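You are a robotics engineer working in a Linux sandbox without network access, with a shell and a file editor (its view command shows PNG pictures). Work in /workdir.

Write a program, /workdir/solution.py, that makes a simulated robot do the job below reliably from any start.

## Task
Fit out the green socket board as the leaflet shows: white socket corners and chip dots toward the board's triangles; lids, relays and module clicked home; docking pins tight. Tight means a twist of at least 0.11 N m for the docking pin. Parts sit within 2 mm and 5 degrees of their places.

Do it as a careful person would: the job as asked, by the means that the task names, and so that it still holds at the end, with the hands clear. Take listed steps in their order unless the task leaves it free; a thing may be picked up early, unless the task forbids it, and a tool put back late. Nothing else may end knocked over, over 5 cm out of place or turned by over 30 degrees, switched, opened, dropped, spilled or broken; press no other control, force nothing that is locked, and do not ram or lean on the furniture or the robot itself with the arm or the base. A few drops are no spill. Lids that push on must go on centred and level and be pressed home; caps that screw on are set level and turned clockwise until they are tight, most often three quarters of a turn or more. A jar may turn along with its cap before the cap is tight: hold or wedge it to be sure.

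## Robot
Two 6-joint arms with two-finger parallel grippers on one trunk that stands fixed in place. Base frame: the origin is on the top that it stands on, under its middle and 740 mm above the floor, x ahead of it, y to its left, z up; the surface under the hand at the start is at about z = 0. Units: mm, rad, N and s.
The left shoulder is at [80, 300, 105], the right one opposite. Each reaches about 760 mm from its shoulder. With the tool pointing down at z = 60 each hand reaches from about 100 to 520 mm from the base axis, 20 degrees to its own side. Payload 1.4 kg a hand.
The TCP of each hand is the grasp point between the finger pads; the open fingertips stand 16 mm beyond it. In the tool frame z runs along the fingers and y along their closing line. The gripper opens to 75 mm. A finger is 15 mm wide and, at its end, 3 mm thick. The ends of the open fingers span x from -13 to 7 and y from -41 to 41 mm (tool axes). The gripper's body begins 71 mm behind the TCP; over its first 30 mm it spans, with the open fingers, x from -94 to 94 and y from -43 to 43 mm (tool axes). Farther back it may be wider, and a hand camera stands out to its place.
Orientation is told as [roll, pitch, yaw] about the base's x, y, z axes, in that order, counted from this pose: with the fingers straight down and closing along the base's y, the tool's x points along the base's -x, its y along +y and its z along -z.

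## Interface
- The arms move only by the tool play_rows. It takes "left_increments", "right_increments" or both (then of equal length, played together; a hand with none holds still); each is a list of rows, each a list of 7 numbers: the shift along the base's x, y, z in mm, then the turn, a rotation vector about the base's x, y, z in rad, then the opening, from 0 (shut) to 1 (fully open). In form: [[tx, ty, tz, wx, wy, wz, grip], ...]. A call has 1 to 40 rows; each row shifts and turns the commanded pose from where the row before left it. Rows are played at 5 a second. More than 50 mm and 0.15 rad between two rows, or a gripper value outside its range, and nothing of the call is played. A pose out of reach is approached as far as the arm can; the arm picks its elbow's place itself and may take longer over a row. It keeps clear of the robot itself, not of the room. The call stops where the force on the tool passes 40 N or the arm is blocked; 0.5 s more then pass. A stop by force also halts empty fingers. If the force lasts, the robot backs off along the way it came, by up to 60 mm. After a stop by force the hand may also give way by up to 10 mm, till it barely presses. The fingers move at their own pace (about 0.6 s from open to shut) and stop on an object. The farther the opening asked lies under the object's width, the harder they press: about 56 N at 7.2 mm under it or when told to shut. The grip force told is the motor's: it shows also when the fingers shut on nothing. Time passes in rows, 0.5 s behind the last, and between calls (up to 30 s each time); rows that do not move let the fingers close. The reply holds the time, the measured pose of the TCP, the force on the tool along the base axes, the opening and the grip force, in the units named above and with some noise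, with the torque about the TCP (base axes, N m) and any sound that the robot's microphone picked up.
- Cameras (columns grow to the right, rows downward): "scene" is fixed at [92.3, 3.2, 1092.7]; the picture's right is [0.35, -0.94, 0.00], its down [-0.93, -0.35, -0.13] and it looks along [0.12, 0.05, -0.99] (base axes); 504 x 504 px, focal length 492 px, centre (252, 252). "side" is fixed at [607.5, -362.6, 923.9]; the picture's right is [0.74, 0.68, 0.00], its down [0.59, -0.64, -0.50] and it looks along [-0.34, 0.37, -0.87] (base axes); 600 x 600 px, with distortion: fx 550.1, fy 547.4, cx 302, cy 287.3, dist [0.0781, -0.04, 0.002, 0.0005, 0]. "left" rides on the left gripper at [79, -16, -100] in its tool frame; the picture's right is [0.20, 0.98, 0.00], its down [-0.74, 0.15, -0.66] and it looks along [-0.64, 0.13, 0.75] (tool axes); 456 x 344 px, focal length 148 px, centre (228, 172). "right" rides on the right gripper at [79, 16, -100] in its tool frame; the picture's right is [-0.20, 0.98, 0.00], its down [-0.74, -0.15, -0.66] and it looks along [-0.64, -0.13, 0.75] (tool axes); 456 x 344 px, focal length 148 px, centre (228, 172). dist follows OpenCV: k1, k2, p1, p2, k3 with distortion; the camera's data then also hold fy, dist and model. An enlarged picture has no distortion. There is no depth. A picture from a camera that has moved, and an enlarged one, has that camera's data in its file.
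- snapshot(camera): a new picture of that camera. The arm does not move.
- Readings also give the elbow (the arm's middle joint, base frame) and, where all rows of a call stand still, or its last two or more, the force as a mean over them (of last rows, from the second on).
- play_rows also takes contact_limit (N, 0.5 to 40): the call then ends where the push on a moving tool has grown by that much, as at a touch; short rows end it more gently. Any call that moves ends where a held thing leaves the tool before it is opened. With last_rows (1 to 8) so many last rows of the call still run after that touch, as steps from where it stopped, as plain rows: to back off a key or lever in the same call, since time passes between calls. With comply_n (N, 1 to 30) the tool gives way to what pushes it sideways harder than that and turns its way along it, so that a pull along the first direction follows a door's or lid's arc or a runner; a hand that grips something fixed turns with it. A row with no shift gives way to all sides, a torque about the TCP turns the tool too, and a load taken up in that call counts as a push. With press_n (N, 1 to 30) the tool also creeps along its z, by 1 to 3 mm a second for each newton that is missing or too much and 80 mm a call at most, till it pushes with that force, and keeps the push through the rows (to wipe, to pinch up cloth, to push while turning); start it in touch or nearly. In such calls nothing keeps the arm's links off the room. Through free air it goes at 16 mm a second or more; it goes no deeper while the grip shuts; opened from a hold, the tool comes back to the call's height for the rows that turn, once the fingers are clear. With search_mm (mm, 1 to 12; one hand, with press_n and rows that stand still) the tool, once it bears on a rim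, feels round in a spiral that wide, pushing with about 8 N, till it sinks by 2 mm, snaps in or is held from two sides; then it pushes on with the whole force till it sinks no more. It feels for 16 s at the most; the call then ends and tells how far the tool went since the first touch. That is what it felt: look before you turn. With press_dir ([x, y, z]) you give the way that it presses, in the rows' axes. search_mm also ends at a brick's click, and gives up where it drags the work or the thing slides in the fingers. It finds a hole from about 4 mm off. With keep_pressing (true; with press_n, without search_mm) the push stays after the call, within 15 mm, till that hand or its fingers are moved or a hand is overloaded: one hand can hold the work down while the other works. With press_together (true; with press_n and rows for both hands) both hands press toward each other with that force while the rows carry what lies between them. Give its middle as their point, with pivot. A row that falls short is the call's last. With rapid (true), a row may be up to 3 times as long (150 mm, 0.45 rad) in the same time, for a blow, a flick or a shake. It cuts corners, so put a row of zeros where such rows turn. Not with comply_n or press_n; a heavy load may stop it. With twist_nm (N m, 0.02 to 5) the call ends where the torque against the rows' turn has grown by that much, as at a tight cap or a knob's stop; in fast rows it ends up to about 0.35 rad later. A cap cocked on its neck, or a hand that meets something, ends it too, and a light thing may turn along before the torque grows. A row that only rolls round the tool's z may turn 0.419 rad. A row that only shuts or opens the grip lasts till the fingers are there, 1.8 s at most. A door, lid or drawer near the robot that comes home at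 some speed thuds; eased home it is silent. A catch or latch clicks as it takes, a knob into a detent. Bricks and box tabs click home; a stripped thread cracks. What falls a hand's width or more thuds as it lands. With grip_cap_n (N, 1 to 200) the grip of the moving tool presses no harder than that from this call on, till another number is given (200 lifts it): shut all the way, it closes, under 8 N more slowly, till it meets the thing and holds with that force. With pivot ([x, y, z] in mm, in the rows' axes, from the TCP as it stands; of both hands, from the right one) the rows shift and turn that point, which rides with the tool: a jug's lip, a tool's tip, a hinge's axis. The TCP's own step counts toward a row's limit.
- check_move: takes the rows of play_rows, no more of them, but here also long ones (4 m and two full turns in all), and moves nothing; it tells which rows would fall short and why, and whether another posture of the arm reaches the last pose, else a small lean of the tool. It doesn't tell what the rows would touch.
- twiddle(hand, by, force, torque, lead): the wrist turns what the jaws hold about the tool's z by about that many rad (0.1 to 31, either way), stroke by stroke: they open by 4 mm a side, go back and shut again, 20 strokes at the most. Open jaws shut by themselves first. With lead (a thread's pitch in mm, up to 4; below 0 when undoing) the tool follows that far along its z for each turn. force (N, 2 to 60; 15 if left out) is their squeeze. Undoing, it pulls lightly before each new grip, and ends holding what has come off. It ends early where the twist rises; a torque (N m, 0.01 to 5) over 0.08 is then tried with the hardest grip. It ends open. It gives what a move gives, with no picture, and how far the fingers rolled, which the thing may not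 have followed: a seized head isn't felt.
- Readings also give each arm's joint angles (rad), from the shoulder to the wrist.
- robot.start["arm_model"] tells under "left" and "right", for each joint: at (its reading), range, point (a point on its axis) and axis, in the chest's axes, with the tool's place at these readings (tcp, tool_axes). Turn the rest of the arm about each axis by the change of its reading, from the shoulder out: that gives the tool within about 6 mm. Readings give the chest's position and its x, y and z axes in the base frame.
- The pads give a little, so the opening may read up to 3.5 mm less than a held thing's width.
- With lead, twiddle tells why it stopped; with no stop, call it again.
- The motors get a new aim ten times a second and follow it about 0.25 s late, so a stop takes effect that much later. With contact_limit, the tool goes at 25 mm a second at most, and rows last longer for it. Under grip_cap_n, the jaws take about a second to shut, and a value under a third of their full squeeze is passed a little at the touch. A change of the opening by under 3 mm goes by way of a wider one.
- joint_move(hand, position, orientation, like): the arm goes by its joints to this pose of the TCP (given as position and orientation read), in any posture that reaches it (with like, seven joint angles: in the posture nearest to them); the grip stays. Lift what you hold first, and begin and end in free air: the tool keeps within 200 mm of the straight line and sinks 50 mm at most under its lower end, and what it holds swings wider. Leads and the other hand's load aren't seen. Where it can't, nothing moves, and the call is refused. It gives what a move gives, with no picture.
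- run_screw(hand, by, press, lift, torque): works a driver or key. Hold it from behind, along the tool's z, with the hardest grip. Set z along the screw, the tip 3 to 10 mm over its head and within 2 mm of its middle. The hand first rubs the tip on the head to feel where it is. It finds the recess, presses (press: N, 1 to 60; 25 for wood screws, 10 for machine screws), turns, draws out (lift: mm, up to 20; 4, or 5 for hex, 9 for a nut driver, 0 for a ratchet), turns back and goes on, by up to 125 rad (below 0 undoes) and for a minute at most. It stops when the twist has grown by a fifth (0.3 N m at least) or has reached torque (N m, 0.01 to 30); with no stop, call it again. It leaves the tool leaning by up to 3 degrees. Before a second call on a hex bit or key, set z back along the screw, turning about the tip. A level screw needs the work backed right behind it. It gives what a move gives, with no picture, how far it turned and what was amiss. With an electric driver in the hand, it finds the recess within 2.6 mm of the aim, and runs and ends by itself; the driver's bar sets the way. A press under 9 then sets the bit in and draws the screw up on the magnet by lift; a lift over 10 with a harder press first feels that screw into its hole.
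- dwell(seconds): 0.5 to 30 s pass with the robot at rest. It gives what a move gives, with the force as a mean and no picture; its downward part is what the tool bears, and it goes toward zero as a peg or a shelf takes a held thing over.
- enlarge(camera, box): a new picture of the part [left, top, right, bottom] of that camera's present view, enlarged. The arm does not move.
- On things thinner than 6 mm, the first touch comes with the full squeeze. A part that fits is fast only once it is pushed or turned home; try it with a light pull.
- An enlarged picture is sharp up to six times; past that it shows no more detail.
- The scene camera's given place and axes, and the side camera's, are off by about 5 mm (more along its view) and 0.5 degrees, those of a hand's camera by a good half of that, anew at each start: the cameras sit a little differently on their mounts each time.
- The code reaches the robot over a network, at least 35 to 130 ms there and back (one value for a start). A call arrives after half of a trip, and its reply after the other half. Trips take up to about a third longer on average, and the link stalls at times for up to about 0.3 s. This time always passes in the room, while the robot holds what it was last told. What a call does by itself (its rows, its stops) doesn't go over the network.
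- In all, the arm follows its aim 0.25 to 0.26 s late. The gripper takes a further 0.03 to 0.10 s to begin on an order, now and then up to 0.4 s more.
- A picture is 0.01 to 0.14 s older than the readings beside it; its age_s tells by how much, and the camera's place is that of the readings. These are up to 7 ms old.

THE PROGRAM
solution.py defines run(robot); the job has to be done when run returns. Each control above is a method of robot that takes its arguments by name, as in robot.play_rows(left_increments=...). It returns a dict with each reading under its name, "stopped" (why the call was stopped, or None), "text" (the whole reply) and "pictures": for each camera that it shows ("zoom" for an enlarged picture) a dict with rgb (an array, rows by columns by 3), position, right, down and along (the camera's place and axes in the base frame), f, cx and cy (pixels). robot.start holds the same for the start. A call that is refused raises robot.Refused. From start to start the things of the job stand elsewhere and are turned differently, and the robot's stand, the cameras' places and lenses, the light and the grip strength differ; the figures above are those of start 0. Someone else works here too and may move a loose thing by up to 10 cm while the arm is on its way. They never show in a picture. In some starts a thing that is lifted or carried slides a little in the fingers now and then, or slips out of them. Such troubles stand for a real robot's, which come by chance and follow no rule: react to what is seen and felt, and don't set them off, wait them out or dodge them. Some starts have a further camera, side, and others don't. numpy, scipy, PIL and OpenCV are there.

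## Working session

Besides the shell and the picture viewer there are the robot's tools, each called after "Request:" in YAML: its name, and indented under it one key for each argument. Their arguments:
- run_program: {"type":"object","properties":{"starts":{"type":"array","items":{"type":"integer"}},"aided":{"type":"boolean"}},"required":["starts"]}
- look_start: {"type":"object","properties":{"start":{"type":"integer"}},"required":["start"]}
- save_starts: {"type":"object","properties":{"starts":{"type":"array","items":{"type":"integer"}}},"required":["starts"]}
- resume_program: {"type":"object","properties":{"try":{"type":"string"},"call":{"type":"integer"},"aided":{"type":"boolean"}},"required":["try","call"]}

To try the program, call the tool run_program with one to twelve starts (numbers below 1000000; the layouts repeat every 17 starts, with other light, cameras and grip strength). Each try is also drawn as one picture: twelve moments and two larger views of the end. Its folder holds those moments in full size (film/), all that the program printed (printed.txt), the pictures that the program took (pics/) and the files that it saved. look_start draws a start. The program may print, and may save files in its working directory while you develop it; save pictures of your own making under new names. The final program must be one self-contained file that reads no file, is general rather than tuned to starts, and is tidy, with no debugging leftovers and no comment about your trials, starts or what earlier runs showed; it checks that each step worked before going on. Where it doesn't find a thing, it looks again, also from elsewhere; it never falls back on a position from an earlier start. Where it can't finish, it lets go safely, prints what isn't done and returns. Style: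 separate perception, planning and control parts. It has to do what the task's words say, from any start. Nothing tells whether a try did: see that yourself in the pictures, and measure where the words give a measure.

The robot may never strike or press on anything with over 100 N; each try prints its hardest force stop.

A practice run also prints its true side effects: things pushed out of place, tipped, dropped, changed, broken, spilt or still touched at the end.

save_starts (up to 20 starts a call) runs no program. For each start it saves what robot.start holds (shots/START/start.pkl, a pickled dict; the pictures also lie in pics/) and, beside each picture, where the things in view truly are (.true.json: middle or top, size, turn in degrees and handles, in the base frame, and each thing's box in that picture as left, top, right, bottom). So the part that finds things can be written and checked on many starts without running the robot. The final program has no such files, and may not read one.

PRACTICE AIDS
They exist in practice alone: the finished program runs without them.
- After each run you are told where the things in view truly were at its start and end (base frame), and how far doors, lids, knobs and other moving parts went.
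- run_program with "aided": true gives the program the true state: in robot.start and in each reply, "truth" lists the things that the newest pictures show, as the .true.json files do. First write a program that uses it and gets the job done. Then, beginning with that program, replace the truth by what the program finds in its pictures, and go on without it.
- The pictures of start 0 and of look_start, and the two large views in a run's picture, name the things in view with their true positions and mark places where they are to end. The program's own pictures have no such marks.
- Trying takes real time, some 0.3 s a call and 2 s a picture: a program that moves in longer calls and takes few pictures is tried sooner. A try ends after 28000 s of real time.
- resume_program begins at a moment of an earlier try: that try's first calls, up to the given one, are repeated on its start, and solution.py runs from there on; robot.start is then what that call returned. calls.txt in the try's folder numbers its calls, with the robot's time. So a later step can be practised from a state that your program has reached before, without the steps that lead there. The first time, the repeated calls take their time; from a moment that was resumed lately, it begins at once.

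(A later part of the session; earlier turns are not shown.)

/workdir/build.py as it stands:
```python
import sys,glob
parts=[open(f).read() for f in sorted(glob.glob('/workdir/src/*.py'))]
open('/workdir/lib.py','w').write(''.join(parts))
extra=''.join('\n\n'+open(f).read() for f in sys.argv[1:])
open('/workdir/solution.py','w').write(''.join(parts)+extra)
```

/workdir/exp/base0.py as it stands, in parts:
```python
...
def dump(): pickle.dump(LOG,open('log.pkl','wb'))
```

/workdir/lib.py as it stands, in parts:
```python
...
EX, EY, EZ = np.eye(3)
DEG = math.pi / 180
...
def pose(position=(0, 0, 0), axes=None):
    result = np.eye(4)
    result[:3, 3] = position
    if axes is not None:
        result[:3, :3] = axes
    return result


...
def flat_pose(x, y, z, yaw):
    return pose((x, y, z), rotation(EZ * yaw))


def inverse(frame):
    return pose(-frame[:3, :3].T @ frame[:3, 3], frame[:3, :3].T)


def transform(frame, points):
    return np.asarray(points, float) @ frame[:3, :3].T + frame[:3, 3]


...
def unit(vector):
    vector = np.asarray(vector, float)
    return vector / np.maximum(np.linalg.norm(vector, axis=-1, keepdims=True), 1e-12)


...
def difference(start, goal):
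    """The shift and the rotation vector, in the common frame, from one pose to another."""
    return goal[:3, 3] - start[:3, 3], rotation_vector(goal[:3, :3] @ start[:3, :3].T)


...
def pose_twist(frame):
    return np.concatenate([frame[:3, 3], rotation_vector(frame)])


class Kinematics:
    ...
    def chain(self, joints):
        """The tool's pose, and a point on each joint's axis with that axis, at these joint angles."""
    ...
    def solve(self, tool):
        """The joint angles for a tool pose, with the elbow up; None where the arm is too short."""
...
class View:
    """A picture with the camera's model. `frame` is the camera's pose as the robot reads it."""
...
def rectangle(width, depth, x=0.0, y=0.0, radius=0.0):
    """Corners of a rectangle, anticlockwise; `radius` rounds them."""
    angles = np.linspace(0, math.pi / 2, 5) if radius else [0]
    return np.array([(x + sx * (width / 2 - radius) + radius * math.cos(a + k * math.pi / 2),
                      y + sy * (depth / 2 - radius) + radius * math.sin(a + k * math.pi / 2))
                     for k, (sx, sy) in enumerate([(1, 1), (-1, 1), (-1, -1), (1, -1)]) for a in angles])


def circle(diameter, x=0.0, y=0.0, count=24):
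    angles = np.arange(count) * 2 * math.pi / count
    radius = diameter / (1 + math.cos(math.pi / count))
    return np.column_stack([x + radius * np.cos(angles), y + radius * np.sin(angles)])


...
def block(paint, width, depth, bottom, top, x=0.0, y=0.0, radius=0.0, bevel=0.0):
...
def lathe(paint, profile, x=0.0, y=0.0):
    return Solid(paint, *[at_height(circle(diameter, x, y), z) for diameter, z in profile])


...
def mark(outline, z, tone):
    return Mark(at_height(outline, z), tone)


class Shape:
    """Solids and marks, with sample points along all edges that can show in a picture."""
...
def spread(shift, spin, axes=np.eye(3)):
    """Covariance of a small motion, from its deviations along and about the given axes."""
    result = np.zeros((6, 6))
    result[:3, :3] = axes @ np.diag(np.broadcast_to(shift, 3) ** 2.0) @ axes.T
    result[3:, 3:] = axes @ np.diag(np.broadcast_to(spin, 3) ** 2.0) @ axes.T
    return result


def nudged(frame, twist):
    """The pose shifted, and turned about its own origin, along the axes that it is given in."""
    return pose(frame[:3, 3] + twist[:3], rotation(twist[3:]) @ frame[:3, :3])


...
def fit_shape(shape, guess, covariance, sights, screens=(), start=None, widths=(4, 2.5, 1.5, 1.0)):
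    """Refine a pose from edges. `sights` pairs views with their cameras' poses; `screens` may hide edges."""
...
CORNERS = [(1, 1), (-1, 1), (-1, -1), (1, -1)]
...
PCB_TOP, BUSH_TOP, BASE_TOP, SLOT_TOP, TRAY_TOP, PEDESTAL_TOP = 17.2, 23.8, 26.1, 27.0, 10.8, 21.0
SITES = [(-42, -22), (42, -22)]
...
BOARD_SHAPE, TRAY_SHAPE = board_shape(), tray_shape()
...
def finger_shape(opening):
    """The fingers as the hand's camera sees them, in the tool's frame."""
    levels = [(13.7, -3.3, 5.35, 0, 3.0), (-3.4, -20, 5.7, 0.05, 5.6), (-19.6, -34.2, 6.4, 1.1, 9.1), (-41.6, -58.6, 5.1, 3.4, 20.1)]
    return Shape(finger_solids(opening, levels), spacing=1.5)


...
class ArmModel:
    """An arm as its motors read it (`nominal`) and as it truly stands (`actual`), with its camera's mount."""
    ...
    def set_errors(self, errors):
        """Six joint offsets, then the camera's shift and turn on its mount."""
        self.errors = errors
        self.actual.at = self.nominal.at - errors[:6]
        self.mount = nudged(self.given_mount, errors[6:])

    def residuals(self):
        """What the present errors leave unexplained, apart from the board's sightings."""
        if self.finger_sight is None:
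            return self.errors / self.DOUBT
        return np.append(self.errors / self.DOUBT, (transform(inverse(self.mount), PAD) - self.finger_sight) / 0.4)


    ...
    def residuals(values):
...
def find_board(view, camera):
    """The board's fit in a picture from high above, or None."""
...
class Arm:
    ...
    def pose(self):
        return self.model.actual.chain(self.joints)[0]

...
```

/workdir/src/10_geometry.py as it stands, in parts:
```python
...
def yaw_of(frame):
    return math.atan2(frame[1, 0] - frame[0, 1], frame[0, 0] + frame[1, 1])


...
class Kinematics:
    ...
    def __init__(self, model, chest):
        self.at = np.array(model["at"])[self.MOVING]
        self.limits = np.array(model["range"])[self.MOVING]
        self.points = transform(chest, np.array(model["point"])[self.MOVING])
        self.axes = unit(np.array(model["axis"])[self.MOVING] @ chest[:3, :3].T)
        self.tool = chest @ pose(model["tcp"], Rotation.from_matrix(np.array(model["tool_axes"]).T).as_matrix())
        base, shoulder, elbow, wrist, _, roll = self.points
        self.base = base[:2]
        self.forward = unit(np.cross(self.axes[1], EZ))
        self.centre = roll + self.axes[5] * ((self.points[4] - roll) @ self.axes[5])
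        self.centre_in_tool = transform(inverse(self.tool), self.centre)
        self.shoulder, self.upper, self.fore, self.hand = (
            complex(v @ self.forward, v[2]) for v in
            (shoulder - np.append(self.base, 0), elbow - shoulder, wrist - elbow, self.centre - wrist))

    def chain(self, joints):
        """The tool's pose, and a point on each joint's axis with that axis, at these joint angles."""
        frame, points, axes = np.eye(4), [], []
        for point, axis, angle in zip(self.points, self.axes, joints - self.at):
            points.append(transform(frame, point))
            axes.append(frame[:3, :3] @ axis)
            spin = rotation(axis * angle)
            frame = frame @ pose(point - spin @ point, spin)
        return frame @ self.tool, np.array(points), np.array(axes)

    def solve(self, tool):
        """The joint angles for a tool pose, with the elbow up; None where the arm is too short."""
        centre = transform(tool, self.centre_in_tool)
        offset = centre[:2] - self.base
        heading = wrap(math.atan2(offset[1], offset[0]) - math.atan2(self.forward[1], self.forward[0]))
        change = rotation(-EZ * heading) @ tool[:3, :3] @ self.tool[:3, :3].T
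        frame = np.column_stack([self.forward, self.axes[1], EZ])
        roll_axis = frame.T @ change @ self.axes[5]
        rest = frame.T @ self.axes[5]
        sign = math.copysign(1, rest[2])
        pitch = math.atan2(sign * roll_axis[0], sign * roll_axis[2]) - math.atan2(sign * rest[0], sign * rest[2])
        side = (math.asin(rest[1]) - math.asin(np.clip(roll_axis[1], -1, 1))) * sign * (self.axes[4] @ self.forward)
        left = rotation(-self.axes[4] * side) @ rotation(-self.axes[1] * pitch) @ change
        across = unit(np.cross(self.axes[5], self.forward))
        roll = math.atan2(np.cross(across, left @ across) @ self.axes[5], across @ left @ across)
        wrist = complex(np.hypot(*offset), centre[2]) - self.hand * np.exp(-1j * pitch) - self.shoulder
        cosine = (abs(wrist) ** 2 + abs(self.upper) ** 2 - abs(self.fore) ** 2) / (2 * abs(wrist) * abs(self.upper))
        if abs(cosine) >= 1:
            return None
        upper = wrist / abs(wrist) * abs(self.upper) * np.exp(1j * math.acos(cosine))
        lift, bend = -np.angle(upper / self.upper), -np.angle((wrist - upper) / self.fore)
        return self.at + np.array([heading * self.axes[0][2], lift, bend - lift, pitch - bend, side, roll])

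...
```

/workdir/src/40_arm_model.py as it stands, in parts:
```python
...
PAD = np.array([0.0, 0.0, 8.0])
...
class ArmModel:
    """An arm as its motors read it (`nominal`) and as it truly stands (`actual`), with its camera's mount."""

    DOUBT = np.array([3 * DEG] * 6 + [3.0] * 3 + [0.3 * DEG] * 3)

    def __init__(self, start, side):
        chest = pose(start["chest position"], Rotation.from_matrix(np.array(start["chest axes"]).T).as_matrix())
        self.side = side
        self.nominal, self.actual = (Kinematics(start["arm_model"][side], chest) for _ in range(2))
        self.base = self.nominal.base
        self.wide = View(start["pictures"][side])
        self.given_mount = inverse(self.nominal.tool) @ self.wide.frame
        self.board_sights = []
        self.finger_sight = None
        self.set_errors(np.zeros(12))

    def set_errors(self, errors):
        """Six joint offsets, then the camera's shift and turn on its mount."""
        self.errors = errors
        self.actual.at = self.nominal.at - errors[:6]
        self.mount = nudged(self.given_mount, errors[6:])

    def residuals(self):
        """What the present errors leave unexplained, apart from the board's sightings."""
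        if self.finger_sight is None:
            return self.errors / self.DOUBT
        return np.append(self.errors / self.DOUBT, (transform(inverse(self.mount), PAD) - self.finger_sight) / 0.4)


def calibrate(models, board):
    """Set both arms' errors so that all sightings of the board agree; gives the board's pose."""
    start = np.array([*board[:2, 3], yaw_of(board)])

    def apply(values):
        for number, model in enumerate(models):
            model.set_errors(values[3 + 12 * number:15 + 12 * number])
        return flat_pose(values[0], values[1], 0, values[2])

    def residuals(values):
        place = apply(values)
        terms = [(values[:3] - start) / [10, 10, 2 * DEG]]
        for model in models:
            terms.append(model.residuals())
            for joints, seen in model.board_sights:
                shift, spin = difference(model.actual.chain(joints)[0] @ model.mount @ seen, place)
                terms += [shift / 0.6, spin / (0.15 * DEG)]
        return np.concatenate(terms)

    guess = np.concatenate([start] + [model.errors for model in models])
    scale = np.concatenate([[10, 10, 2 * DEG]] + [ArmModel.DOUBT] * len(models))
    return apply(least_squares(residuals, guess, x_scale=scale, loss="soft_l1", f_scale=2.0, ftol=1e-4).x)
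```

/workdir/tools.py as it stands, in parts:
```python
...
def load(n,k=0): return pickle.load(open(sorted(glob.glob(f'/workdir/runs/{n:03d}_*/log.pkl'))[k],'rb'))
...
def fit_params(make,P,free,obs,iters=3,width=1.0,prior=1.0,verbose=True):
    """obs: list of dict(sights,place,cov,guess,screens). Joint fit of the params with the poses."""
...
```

```bash
cd /workdir && cat >> tools.py <<'E'
import json
def survey_log(s): return pickle.load(open(sorted(glob.glob(f'/workdir/runs/00[678]_start{s}/log.pkl'))[-1],'rb'))
def truth(s): return json.load(open(f'/workdir/shots/{s%17}/pics/000_scene.true.json'))['things']
TRUE_BOARD={0:(365,70),1:(365,70),2:(315,20),3:(365,-30),4:(365,-30),5:(315,20),6:(365,-30),7:(365,70),8:(365,-80),9:(365,-30),10:(365,-30),11:(365,-30),12:(315,-80),13:(365,70),14:(315,-80),15:(365,70),16:(365,70)}
E
cat > exp/cal2.py <<'E'
from tools import *
import sys
D=[]
for s in range(17):
    L=survey_log(s); end=L[-1]
    for side in('left','right'):
        m=ArmModel(end['start'],side)
        m.finger_sight=[l['sight'] for l in L if l['tag']=='fing' and l['side']==side][0]
        D.append((s,m,[(l['q'],l['seen']) for l in L if l['tag']=='cal' and l['side']==side],end['errors'][side=='right']))
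pickle.dump(D,open('/tmp/cal.pkl','wb'))
def torque(m,q):
    T,P,A=m.nominal.chain(q)
    C=[(P[1]+P[2])/2,(P[2]+P[3])/2,P[4],transform(T,[-35,0,-100])]; M=[1.3,1.0,0.5,0.9]; first=[1,2,3,5]
    return np.array([sum(A[j]@np.cross(c-P[j],[0,0,-9.81*mm/1000]) for c,mm,f in zip(C,M,first) if f>=j) for j in range(6)])
np.set_printoptions(suppress=True,linewidth=200,precision=2)
print(np.array([torque(D[0][1],q) for q,_ in D[0][2]]))
def features(m,S):
    out=[];prev=None
    for q,_ in S:
        t=torque(m,q); F=np.zeros((6,11))
        for j in range(1,5): F[j,j-1]=t[j]*DEG
        if prev is not None:
            for j in range(6): F[j,4+j]=np.tanh((q[j]-prev[j])/.02)*DEG
        prev=q; out.append(F)
    return out
def res(m,S,F,B,e,c):
    m.set_errors(e); r=[m.residuals()]
    for (q,seen),f in zip(S,F):
        sn=seen.copy(); sn[:3,3]*=1+c[10]/100
        a,b=difference(m.actual.chain(q+f@c)[0]@m.mount@sn,B); r+=[a/.6,b/(.15*DEG)]
    return np.concatenate(r)
for use in ([],[10],[0,1,2,3,10],list(range(11))):
    c=np.zeros(11); E=[d[3].copy() for d in D]; Fs=[features(d[1],d[2]) for d in D]
    for it in range(3):
        H=np.eye(11)*1e-2;g=np.zeros(11);R=[];sol=[]
        for (s,m,S,_),e,F in zip(D,E,Fs):
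            B=flat_pose(*TRUE_BOARD[s],0,-90*DEG); r=res(m,S,F,B,e,c); R.append(r[15:].reshape(-1,6))
            Je=np.array([(res(m,S,F,B,e+d*1e-4,c)-r)/1e-4 for d in np.eye(12)]).T
            Jc=np.array([(res(m,S,F,B,e,c+d*1e-3)-r)/1e-3*(k in use) for k,d in enumerate(np.eye(11))]).T
            P=np.linalg.pinv(Je); N=Jc-Je@P@Jc; H+=N.T@N; g-=N.T@r; sol.append((P,r,Jc))
        dc=np.linalg.solve(H,g); c+=dc
        for e,(P,r,Jc) in zip(E,sol): e-=P@(r+Jc@dc)
    R=np.array(R); print(use,'c',c,'sd',np.sqrt(np.diag(np.linalg.inv(H))));print('  rms',np.sqrt((R**2).mean((0,1)))*[.6,.6,.6,.15,.15,.15]); print('  dq mean',np.mean(E,0)[:6]/DEG,'sd',np.std(E,0)[:6]/DEG,'mount',np.std(E,0)[6:9],np.std(E,0)[9:]/DEG)
    print('  per start',np.sqrt((R**2).mean((1,2))))
print(R[0::2].mean(0)*[.6,.6,.6,.15,.15,.15]);print(R[1::2].mean(0)*[.6,.6,.6,.15,.15,.15])
E
./py exp/cal2.py
```

```text
[[ 0.    4.86  5.34  0.7  -0.   -0.  ]
 [ 0.    8.11  4.95  0.29 -0.08  0.01]
 [ 0.    4.9   5.36  0.66  0.25  0.  ]
 [ 0.    8.76  4.93  0.3  -0.    0.  ]
 [ 0.    5.09  5.35  0.65 -0.26 -0.01]
 [ 0.    8.19  4.95  0.29  0.07 -0.01]]
[] c [0. 0. 0. 0. 0. 0. 0. 0. 0. 0. 0.] sd [10. 10. 10. 10. 10. 10. 10. 10. 10. 10. 10.]
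  rms [1.1  1.13 1.52 0.19 0.22 0.16]
  dq mean [-0.16  0.51  0.24  0.28  0.42 -0.06] sd [0.93 1.11 1.13 2.04 1.35 2.26] mount [2.72 1.5  2.67] [0.31 0.17 0.13]
  per start [0.9  1.09 1.55 0.67 2.61 1.02 1.37 0.51 1.82 1.26 2.03 1.21 2.24 1.59 1.05 2.35 1.45 1.19 1.15 2.06 2.04 2.11 1.63 2.45 1.93 1.95 0.95 2.18 1.41 0.78 0.95 0.57 4.36 1.03]
[10] c [0.   0.   0.   0.   0.   0.   0.   0.   0.   0.   0.22] sd [10.   10.   10.   10.   10.   10.   10.   10.   10.   10.    0.05]
  rms [1.1  1.1  1.53 0.2  0.22 0.16]
  dq mean [-0.16  0.48  0.2   0.34  0.42 -0.05] sd [0.93 1.11 1.13 2.04 1.35 2.26] mount [2.72 1.5  2.66] [0.31 0.17 0.14]
  per start [0.86 1.12 1.51 0.69 2.65 0.99 1.34 0.49 1.79 1.23 2.06 1.18 2.28 1.56 1.03 2.37 1.43 1.21 1.15 2.03 2.02 2.07 1.6  2.5  1.92 2.   0.94 2.16 1.39 0.81 0.97 0.56 4.33 1.03]
[0, 1, 2, 3, 10] c [-0.01  0.26 -0.23 -0.27  0.    0.    0.    0.    0.    0.    0.1 ] sd [ 0.01  0.07  0.07  0.06 10.   10.   10.   10.   10.   10.    0.06]
  rms [1.09 1.06 1.49 0.2  0.22 0.16]
  dq mean [-0.16  0.64 -1.21  0.46  0.42 -0.05] sd [0.93 1.12 1.16 2.07 1.36 2.26] mount [2.72 1.49 2.66] [0.31 0.17 0.14]
  per start [0.82 1.28 1.35 0.77 2.82 0.89 1.33 0.5  1.62 1.09 2.17 1.07 2.42 1.41 1.   2.5  1.26 1.33 1.24 1.85 1.83 1.88 1.46 2.67 1.76 2.16 0.85 1.98 1.3  1.   1.01 0.66 4.12 1.07]
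[0, 1, 2, 3, 4, 5, 6, 7, 8, 9, 10] c [ 0.02  0.31 -0.01 -0.6  -0.04 -0.09 -0.05  0.04 -0.09 -0.01  0.02] sd [0.01 0.08 0.09 0.09 0.01 0.03 0.04 0.03 0.01 0.01 0.06]
  rms [1.05 1.03 1.48 0.2  0.22 0.17]
  dq mean [-0.16  0.41 -1.42  0.28  0.42 -0.06] sd [0.93 1.11 1.17 2.06 1.35 2.25] mount [2.72 1.5  2.66] [0.31 0.17 0.13]
  per start [0.79 1.31 1.3  0.78 2.79 0.85 1.32 0.5  1.62 1.06 2.16 1.07 2.42 1.39 0.94 2.51 1.23 1.32 1.23 1.83 1.78 1.87 1.41 2.68 1.71 2.18 0.83 1.93 1.22 0.96 0.95 0.61 4.11 1.09]
[[-0.88 -0.56 -0.06  0.03 -0.08 -0.14]
 [ 0.48  0.38 -0.3   0.16  0.06  0.16]
 [ 0.14 -0.71  1.03  0.15 -0.06  0.  ]
 [ 0.04 -0.23  0.18  0.13 -0.14  0.04]
 [ 0.25  0.78 -1.43  0.06 -0.07 -0.21]
 [ 0.61 -0.45  0.84  0.13 -0.06  0.23]]
[[-0.58  0.18  0.32 -0.03 -0.09  0.06]
 [ 0.18  0.28  0.13 -0.12 -0.14 -0.1 ]
 [-0.06 -0.21 -0.77 -0.01 -0.03  0.19]
 [ 0.13 -0.29 -0.07  0.01  0.04 -0.12]
 [ 0.28  0.26  1.02 -0.11 -0.12 -0.05]
 [-0.26 -0.19 -0.62 -0.14 -0.02 -0.08]]
```

```bash
cd /workdir && cat > exp/cal3.py <<'E'
from tools import *
D=pickle.load(open('/tmp/cal.pkl','rb'))
np.set_printoptions(suppress=True,linewidth=200,precision=2)
def torque(m,q):
    T,P,A=m.nominal.chain(q)
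    C=[(P[1]+P[2])/2,(P[2]+P[3])/2,P[4],transform(T,[-35,0,-100])]; M=[1.3,1.0,0.5,0.9]; first=[1,2,3,5]
    return np.array([sum(A[j]@np.cross(c-P[j],[0,0,-9.81*mm/1000]) for c,mm,f in zip(C,M,first) if f>=j) for j in range(6)])
names=['bx','by','bz','brx','bry']+[f'gain{j}' for j in range(6)]+[f'back{j}' for j in range(6)]+['sag1','sag2','sag3','L1','L2','L3','f']+[f'tw{j}{k}' for j in range(1,6) for k in 'ab']+[f'quad{j}' for j in range(6)]
prior=np.array([5,5,5,1,1]+[2]*6+[.5]*6+[.3,.3,1,3,3,3,1]+[1]*10+[2]*6,float)
lin=[]
for s,m,S,e in D:
    B=flat_pose(*TRUE_BOARD[s],0,-90*DEG)
    def res(e):
        m.set_errors(e); r=[m.residuals()]
        for q,seen in S:
            a,b=difference(m.actual.chain(q)[0]@m.mount@seen,B); r+=[a/.6,b/(.15*DEG)]
        return np.concatenate(r)
    e=least_squares(res,e,x_scale=m.DOUBT).x; r=res(e); Je=np.array([(res(e+d*1e-4)-r)/1e-4 for d in np.eye(12)]).T; res(e)
    X=[np.zeros((15,len(names)))]; prev=None; qm=np.mean([q for q,_ in S],0)
    for q,seen in S:
        T,P,A=m.actual.chain(q); o=B[:3,3]; t=torque(m,q)
        rot=lambda a,p: np.r_[np.cross(a,o-p),a]*DEG
        tr=lambda v: np.r_[v,0,0,0]
        b=np.append(m.base,0)
        cols=[tr(EX),tr(EY),tr(EZ),rot(EX,b),rot(EY,b)]+[rot(A[j],P[j])*(q[j]-qm[j]) for j in range(6)]+[rot(A[j],P[j])*(0 if prev is None else np.tanh((q[j]-prev[j])/.02)) for j in range(6)]
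        cols+=[rot(A[j],P[j])*t[j] for j in(1,2,3)]+[tr(unit(P[j+1]-P[j])) for j in(1,2,3)]+[tr((o-(T@m.mount)[:3,3])/100)]
        for j in range(1,6):
            u=unit(np.cross(A[j],A[j-1] if abs(A[j]@A[j-1])<.9 else P[j]-P[j-1])); cols+=[rot(u,P[j]),rot(np.cross(u,A[j]),P[j])]
        cols+=[rot(A[j],P[j])*(q[j]-qm[j])**2 for j in range(6)]
        X.append(-np.array(cols).T/np.array([.6]*3+[.15*DEG]*3)[:,None]); prev=q
    lin.append((r,Je,np.vstack(X)))
def score(idx,show=False):
    tot=0;ev=0;V=[];R=[]
    for r,Je,X in lin:
        J=np.vstack([np.hstack([Je,X[:,idx]]),np.hstack([np.zeros((len(idx),12)),np.diag(1/prior[idx])])]); rr=np.r_[r,np.zeros(len(idx))]
        x=-np.linalg.lstsq(J,rr,rcond=None)[0]; f=rr+J@x; tot+=f@f; ev+=f@f+np.linalg.slogdet(J.T@J)[1]+2*np.log(prior[idx]).sum(); V.append(x[12:]);R.append(f[15:51].reshape(-1,6))
    if show:
        V=np.array(V);print({names[i]:(round(a,2),round(b,2)) for i,a,b in zip(idx,V.mean(0).tolist(),V.std(0).tolist())}); print('rms',np.sqrt((np.array(R)**2).mean((0,1)))*[.6,.6,.6,.15,.15,.15]); return V
    return ev/len(lin),tot/len(lin)
use=[]; print(score(np.array(use,int)))
for it in range(12):
    c=sorted((score(np.array(use+[k])),k) for k in range(len(names)) if k not in use); use.append(c[0][1]); print(names[c[0][1]],np.round(c[0][0],1),[(names[k],round(s[0],1)) for s,k in c[1:4]])
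V=score(np.array(use[:8]),True); print(V[:12])
for grp in('b[xyzr]','gain','back','sag','L','tw','quad'):
    import re; idx=np.array([k for k,n in enumerate(names) if re.match(grp,n)]); print(grp,np.round(score(idx),1))
E
./py exp/cal3.py
```

```text
(np.float64(246.70634593416543), np.float64(117.52402939335175))
bx [174.   41.5] [('L2', np.float64(211.5)), ('by', np.float64(217.4)), ('gain1', np.float64(225.2))]
bry [160.8  24.9] [('brx', np.float64(161.8)), ('tw1a', np.float64(167.6)), ('tw5b', np.float64(169.5))]
brx [159.9  20.9] [('tw5b', np.float64(160.9)), ('tw1b', np.float64(161.0)), ('tw4b', np.float64(161.1))]
tw4b [159.8  19.9] [('bz', np.float64(159.9)), ('tw1b', np.float64(160.1)), ('tw5b', np.float64(160.1))]
tw1b [159.9  19.9] [('tw5b', np.float64(160.0)), ('quad1', np.float64(160.1)), ('bz', np.float64(160.2))]
tw5b [160.2  19.8] [('quad1', np.float64(160.3)), ('bz', np.float64(160.4)), ('L3', np.float64(160.6))]
quad1 [160.5  19.7] [('bz', np.float64(160.6)), ('L3', np.float64(160.8)), ('quad3', np.float64(160.9))]
bz [161.  19.] [('L3', np.float64(161.2)), ('quad3', np.float64(161.2)), ('by', np.float64(161.4))]
L3 [161.4  18.7] [('quad3', np.float64(161.7)), ('by', np.float64(161.9)), ('L2', np.float64(162.0))]
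quad3 [162.1  18.6] [('tw1a', np.float64(162.4)), ('by', np.float64(162.4)), ('L2', np.float64(162.4))]
tw1a [163.1  17.6] [('by', np.float64(163.1)), ('L2', np.float64(163.2)), ('sag2', np.float64(163.2))]
by [164.1  16.2] [('L2', np.float64(164.1)), ('sag2', np.float64(164.1)), ('L1', np.float64(164.4))]
{'bx': (3.06, 8.03), 'bry': (-0.4, 0.3), 'brx': (0.06, 0.46), 'tw4b': (-0.17, 0.23), 'tw1b': (0.05, 0.09), 'tw5b': (-0.03, 0.17), 'quad1': (0.1, 0.43), 'bz': (-2.11, 1.15)}
rms [0.4  0.35 0.28 0.07 0.07 0.09]
[[  3.61  -0.36   0.26  -0.44   0.03   0.06   0.18  -2.02]
 [ -4.18  -0.3   -0.41  -0.06   0.11   0.12   0.14   0.09]
 [  7.38  -0.46   0.33  -0.08   0.17  -0.11  -0.38  -1.85]
 [ -0.37  -0.08  -0.26   0.19   0.06   0.02  -0.05  -1.32]
 [-11.82  -0.5    0.44  -0.56   0.11  -0.21   0.1   -0.74]
 [  5.05  -0.28  -0.52  -0.14  -0.01   0.09  -0.24  -1.49]
 [  5.66  -0.54   0.69  -0.49   0.24  -0.21   0.04  -4.46]
 [  1.95  -0.13  -0.09  -0.12   0.13   0.16   0.01  -2.2 ]
 [ 11.08  -0.41   0.29  -0.04   0.    -0.06   0.08  -3.13]
 [  5.71  -0.23  -0.5    0.11   0.14  -0.22   0.18  -2.8 ]
 [ -5.69  -1.07   0.36  -0.03   0.09  -0.22  -0.2   -0.62]
 [  6.93  -0.44  -0.51  -0.05   0.05   0.15  -0.72  -1.98]]
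b[xyzr] [160.9  17.8]
gain [219.2  60.6]
back [224.6  70.2]
sag [226.7  88.8]
L [213.3  78.3]
tw [230.6  80.3]
quad [256. 111.]
```

```bash
cd /workdir && cat > exp/cal4.py <<'E'
from tools import *
np.set_printoptions(suppress=True,linewidth=200,precision=2)
def board(p):
    g=type('G',(),p)
    solids = [block("steel", g.W, g.D, 0, g.zp, radius=g.R), block("green", g.pw, g.pd, g.zp, PCB_TOP,0,g.py),
              block("black", g.iw, g.id, PCB_TOP, g.iz, 0,g.iy)]
    marks = [mark(rectangle(g.jw, g.jd, 0,g.iy), g.iz, -1)]
    for x, y in SITES:
        triangle = np.array([(-g.t1, -g.t0), (-g.t0, -g.t1), (-g.t0, -g.t0)]) + (x, y)
        marks += [mark(rectangle(g.so, g.so, x, y), PCB_TOP, 1), mark(rectangle(g.si, g.si, x, y), PCB_TOP, -1),mark(triangle, PCB_TOP, 1)]
        marks += [mark(circle(g.dr, x + g.dp * k, g.dy - g.dd * (-1) ** (k + 9), 8), PCB_TOP, 1) for k in range(-9, 10)]
        solids += [lathe("steel", [(g.gd, PCB_TOP), (g.gd, g.gz-1), (g.gd-1.5, g.gz)], x + k, y - k) for k in (-g.gp, g.gp)]
    for x in (-g.k2,-g.k1,g.k1,g.k2):
        solids.append(block("white", g.kw, g.kd, PCB_TOP, g.kz, x, g.ky))
        marks += [mark(rectangle(g.hw, g.hd, x + g.hx * a, g.ky + g.hy * b), g.kz, -1) for a, b in CORNERS]
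    for x in (-g.bx,g.bx):
        solids.append(lathe("brass", [(g.bd, g.zp), (g.bd, g.bz)], x, g.by))
        marks.append(mark(circle(g.bh, x, g.by), g.bz, 0))
    solids += [lathe("steel", [(g.scd, PCB_TOP), (g.scd, g.scz)], x, y) for x in (-g.scx, g.scx) for y in (-g.scy, 0, g.scy)]
    return Shape(solids, marks, 1.5)
P=dict(W=231.2,D=150.2,zp=14,R=8.3,pw=180,pd=150,py=0,iw=27.7,id=11.6,iz=27,iy=48,jw=18.8,jd=2.1,t1=37.3,t0=26.9,so=50.8,si=49.1,dr=1.8,dp=3.6,dy=-65.1,dd=1.25,gd=3.8,gz=24.1,gp=18.5,k1=35,k2=68,kw=24,kd=20,kz=26.1,ky=48,hw=3.85,hd=1.85,hx=5.5,hy=4,bx=103,by=-22,bd=20,bz=23.8,bh=8,scd=5.2,scz=18.8,scx=85,scy=69)
def mkview(l): return View(dict(rgb=l['rgb'],position=[0,0,0],right=EX,down=EY,along=EZ,f=l['focal'][0],cx=l['centre'][0]+.5,cy=l['centre'][1]+.5))
if __name__=='__main__':
    obs=[];T=[]
    for s in range(17):
        L=survey_log(s); C=[l for l in L if l['tag']=='cal']
        v=View(L[1]['pic']); f=find_board(v,v.frame); f=fit_shape(BOARD_SHAPE,f.pose,spread(20,3*DEG),[(v,v.frame)],widths=(1.5,1)); T.append(f.pose[:2,2]/DEG)
        for l in (C[s%6],C[6+(s+3)%6]):
            m=[d for d in pickle.load(open('/tmp/cal.pkl','rb')) if d[0]==s and d[1].side==l['side']][0]; m[1].set_errors(m[3]); 
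            obs.append(dict(sights=[(mkview(l),np.eye(4))],place=l['seen'],cov=spread(10,5*DEG),screens=[(finger_shape(75),inverse(m[1].mount),1.0)]))
    print('scene tilt',np.mean(T,0),np.std(T,0))
    old=[o['place'] for o in obs]
    P=fit_params(board,P,list(P),obs,4,1.0)
    print(np.mean([pose_twist(inverse(a)@o['place'])*[1,1,1,57,57,57] for a,o in zip(old,obs)],0),np.std([pose_twist(inverse(a)@o['place'])*[1,1,1,57,57,57] for a,o in zip(old,obs)],0))
E
./py exp/cal4.py
```

```text
scene tilt [-0.12  0.02] [0.33 0.3 ]
support 0.80 W=231.09(0.12) D=149.82(0.08) zp=14.09(0.04) R=8.43(0.38) pw=179.86(0.08) pd=149.70(0.09) py=-0.04(0.03) iw=27.54(0.16) id=11.47(0.12) iz=26.79(0.11) iy=47.93(0.07) jw=18.32(0.49) jd=2.20(0.18) t1=37.54(0.10) t0=26.69(0.06) so=51.38(0.04) si=48.52(0.04) dr=1.88(0.05) dp=3.60(0.01) dy=-65.11(0.04) dd=1.25(0.03) gd=3.49(0.09) gz=24.06(0.14) gp=18.45(0.04) k1=34.96(0.04) k2=67.87(0.05) kw=24.04(0.06) kd=20.06(0.06) kz=25.98(0.05) ky=47.90(0.05) hw=3.77(0.12) hd=1.94(0.09) hx=5.48(0.06) hy=3.99(0.04) bx=102.88(0.06) by=-22.01(0.05) bd=19.76(0.07) bz=23.65(0.06) bh=7.80(0.13) scd=5.17(0.07) scz=18.80(0.07) scx=84.97(0.06) scy=68.90(0.07)
[-0.   -0.05  0.23  0.06 -0.   -0.  ] [0.16 0.11 0.07 0.05 0.04 0.02]
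```

```bash
cd /workdir && python3 - <<'E'
s=open('src/10_geometry.py').read()
s=s.replace('''        base, shoulder, elbow, wrist, _, roll = self.points
''','''        self.stand = np.eye(4)
        base, shoulder, elbow, wrist, _, roll = self.points
''').replace("frame, points, axes = np.eye(4), [], []","frame, points, axes = self.stand, [], []").replace('''        centre = transform(tool, self.centre_in_tool)
''','''        tool = inverse(self.stand) @ tool
        centre = transform(tool, self.centre_in_tool)
''')
open('src/10_geometry.py','w').write(s)
s=open('src/40_arm_model.py').read()
s=s.replace("DOUBT = np.array([3 * DEG] * 6 + [3.0] * 3 + [0.3 * DEG] * 3)","DOUBT = np.array([2.5 * DEG] * 6 + [3.0] * 3 + [0.3 * DEG] * 3 + [8.0, 8.0, 3.0] + [0.6 * DEG] * 2)")
s=s.replace("self.set_errors(np.zeros(12))","self.set_errors(np.zeros(len(self.DOUBT)))")
s=s.replace('''"""Six joint offsets, then the camera's shift and turn on its mount."""''','''"""Six joint offsets, the camera's shift and turn on its mount, and the shift and tilt of the arm's foot."""''')
s=s.replace('''errors[6:])
''','''errors[6:12])
        foot = pose([*self.base, 0])
        self.actual.stand = nudged(foot, np.append(errors[12:], 0)) @ inverse(foot)
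''')
s=s.replace('''        for number, model in enumerate(models):
            model.set_errors(values[3 + 12 * number:15 + 12 * number])
''','''        for model, errors in zip(models, np.split(values[3:], len(models))):
            model.set_errors(errors)
''')
s=s[:s.index('def calibrate')].replace('''    def residuals(self):
        """What the present errors leave unexplained, apart from the board's sightings."""
        if self.finger_sight is None:
            return self.errors / self.DOUBT
        return np.append(self.errors / self.DOUBT, (transform(inverse(self.mount), PAD) - self.finger_sight) / 0.4)


''','''    def calibrate(self):
        """Set the errors so that all sightings agree with where the fingers and the board are."""
        def residuals(errors):
            self.set_errors(errors)
            terms = [errors / self.DOUBT]
            if self.finger_sight is not None:
                terms.append((transform(inverse(self.mount), PAD) - self.finger_sight) / 0.4)
            for joints, seen, place in self.board_sights:
                shift, spin = difference(self.actual.chain(joints)[0] @ self.mount @ seen, place)
                terms += [shift / 0.5, spin / (0.1 * DEG)]
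            return np.concatenate(terms)

        self.set_errors(least_squares(residuals, self.errors, x_scale=self.DOUBT, loss="soft_l1", f_scale=2.5, ftol=1e-5).x)
''')
open('src/40_arm_model.py','w').write(s)
E
python3 build.py; cat > exp/cal5.py <<'E'
from tools import *
np.set_printoptions(suppress=True,linewidth=200,precision=2)
for s in range(17):
    L=survey_log(s); end=L[-1]; v=View(L[1]['pic']); f=find_board(v,v.frame); B=flat_pose(*f.pose[:2,3],0,yaw_of(f.pose)); o=[]
    for side in('left','right'):
        m=ArmModel(end['start'],side)
        m.finger_sight=[l['sight'] for l in L if l['tag']=='fing' and l['side']==side][0]
        m.board_sights=[(l['q'],l['seen'],B) for l in L if l['tag']=='cal' and l['side']==side]; m.calibrate()
        r=np.array([np.r_[difference(m.actual.chain(q)[0]@m.mount@sn,B)] for q,sn,_ in m.board_sights])
        base=transform(flat_pose(*TRUE_BOARD[s],0,-90*DEG)@inverse(B)@m.actual.stand,[*m.base,0])-[*m.base,0]
        print(s,side[0],'res %.2f %.2f'%(r[:,:3].std(),r[:,3:].std()/DEG),'dq',m.errors[:6]/DEG,'base',base,m.errors[15:]/DEG)
E
./py exp/cal5.py
```

```text
0 l res 0.27 0.07 dq [-0.19  0.26  0.07  1.17 -1.06  0.24] base [ 4.55  2.27 -1.8 ] [ 0.41 -0.36]
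0 r res 0.29 0.05 dq [ 0.1   0.13  0.32 -1.54  0.49 -1.33] base [-4.19 -0.4   0.27] [-0.44 -0.29]
1 l res 0.40 0.07 dq [-0.1   0.14  0.73  1.15  1.07  1.88] base [ 8.88  2.28 -1.32] [ 0.45 -0.48]
1 r res 0.41 0.08 dq [ 1.25  0.15 -0.16 -0.05  2.25  0.83] base [-0.55  0.54 -1.09] [-0.21 -0.08]
2 l res 0.27 0.06 dq [-0.1  -0.07  0.25 -3.08 -0.88  0.18] base [-11.22   1.91  -0.51] [ 0.58 -0.49]
2 r res 0.32 0.05 dq [0.27 0.01 0.35 1.03 2.09 2.6 ] base [ 4.78  0.37 -1.56] [-0.5  -0.24]
3 l res 0.43 0.08 dq [ 0.03  0.36 -0.2   2.22 -1.19  1.29] base [ 8.64  4.77 -3.55] [ 0.95 -0.61]
3 r res 0.23 0.06 dq [ 0.51  0.1  -0.07  0.66  2.17  2.68] base [ 2.05 -0.35 -1.9 ] [-0.12 -0.13]
4 l res 0.37 0.06 dq [-0.12  0.54  0.15  3.4  -0.3   1.59] base [14.08  3.25 -2.12] [ 0.45 -0.52]
4 r res 0.33 0.07 dq [-0.64 -0.02  0.26  1.16 -2.04 -2.69] base [ 6.59 -1.   -2.13] [-0.53 -0.24]
5 l res 0.26 0.07 dq [-0.17  0.7   0.12 -2.1  -0.12 -1.09] base [-5.49  0.6  -0.14] [ 0.41 -1.05]
5 r res 0.24 0.06 dq [ 0.27  0.11  0.53  1.2   0.52 -0.25] base [ 6.82  0.47 -2.03] [-0.48 -0.45]
6 l res 0.36 0.06 dq [-0.44  0.25 -0.06 -2.77 -0.24 -2.16] base [-10.61   1.23   0.12] [ 0.69 -0.52]
6 r res 0.33 0.07 dq [ 0.7   0.1   0.74  1.76 -0.02  2.28] base [10.73 -3.11 -1.83] [-0.55 -0.4 ]
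7 l res 0.35 0.09 dq [-0.37  0.29  0.36  0.15  1.38  1.92] base [ 2.59  0.18 -1.11] [ 0.37 -0.57]
7 r res 0.34 0.06 dq [ 0.75 -0.14  0.16 -3.3   0.63  4.03] base [-13.4   -0.97  -1.58] [-0.7 -0.5]
8 l res 0.42 0.09 dq [ 0.45  0.25  0.06  2.28  0.29 -3.85] base [ 9.54  0.09 -3.  ] [ 0.41 -0.39]
8 r res 0.31 0.07 dq [-0.69  0.21  0.18 -0.75 -1.55 -1.93] base [-1.96 -0.78 -1.31] [-0.44 -0.45]
9 l res 0.36 0.06 dq [-0.94  0.   -0.02 -0.34 -1.55 -3.51] base [-1.11 -0.22 -2.77] [ 0.64 -0.41]
9 r res 0.38 0.04 dq [ 0.07  0.33  1.17  2.36 -1.1   3.95] base [14.85 -4.06 -2.14] [-0.16 -0.92]
10 l res 0.47 0.08 dq [ 0.37 -0.2   0.71  2.41  1.08  0.09] base [12.22 -0.29 -1.71] [ 0.45 -0.17]
10 r res 0.33 0.05 dq [-0.26  0.12 -0.1   3.16  0.17  1.2 ] base [11.94 -0.05 -3.84] [-0.4  -0.19]
11 l res 0.40 0.05 dq [-0.26  0.29  0.48  1.48 -1.   -3.6 ] base [ 9.59  1.13 -2.68] [ 0.66 -0.87]
11 r res 0.24 0.05 dq [ 0.3   0.3  -0.49 -2.63  0.02 -4.06] base [-12.69   0.57  -0.64] [-0.4  -0.24]
12 l res 0.35 0.07 dq [0.1  0.83 0.9  2.03 1.49 4.2 ] base [13.29  0.73 -0.87] [ 0.53 -1.19]
12 r res 0.26 0.03 dq [-0.99  0.02  0.46 -1.66 -3.28 -0.86] base [-4.74 -4.02 -1.25] [-0.51 -0.54]
13 l res 0.27 0.07 dq [ 0.12 -0.12  0.49  0.71 -0.64  0.59] base [ 5.31  2.97 -1.02] [ 0.5  -0.14]
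13 r res 0.35 0.05 dq [-0.37 -0.11  0.19  3.74 -0.04 -1.27] base [15.15  0.81 -3.95] [-0.47 -0.09]
14 l res 0.36 0.10 dq [0.83 0.3  0.65 0.28 3.23 1.1 ] base [ 4.76 -1.44 -0.77] [ 0.42 -0.9 ]
14 r res 0.35 0.07 dq [-0.23 -0.55  0.4  -0.59 -0.25  1.71] base [-1.69 -1.08 -1.97] [-0.3   0.07]
15 l res 0.40 0.06 dq [-0.46 -0.05  0.4  -0.34 -0.32 -1.18] base [ 0.16  0.7  -0.39] [ 0.51 -0.34]
15 r res 0.29 0.05 dq [ 0.31 -0.08 -0.34  1.18 -0.06  1.13] base [ 2.38 -1.37 -2.64] [-0.41  0.11]
16 l res 0.32 0.07 dq [-0.33 -0.01  0.48  5.19 -0.88 -2.57] base [22.36  1.39 -3.79] [ 0.87 -0.04]
16 r res 0.29 0.05 dq [-0.73  0.2   0.45  1.24 -2.18  2.39] base [ 6.38 -4.49 -2.26] [-0.73 -0.66]
```

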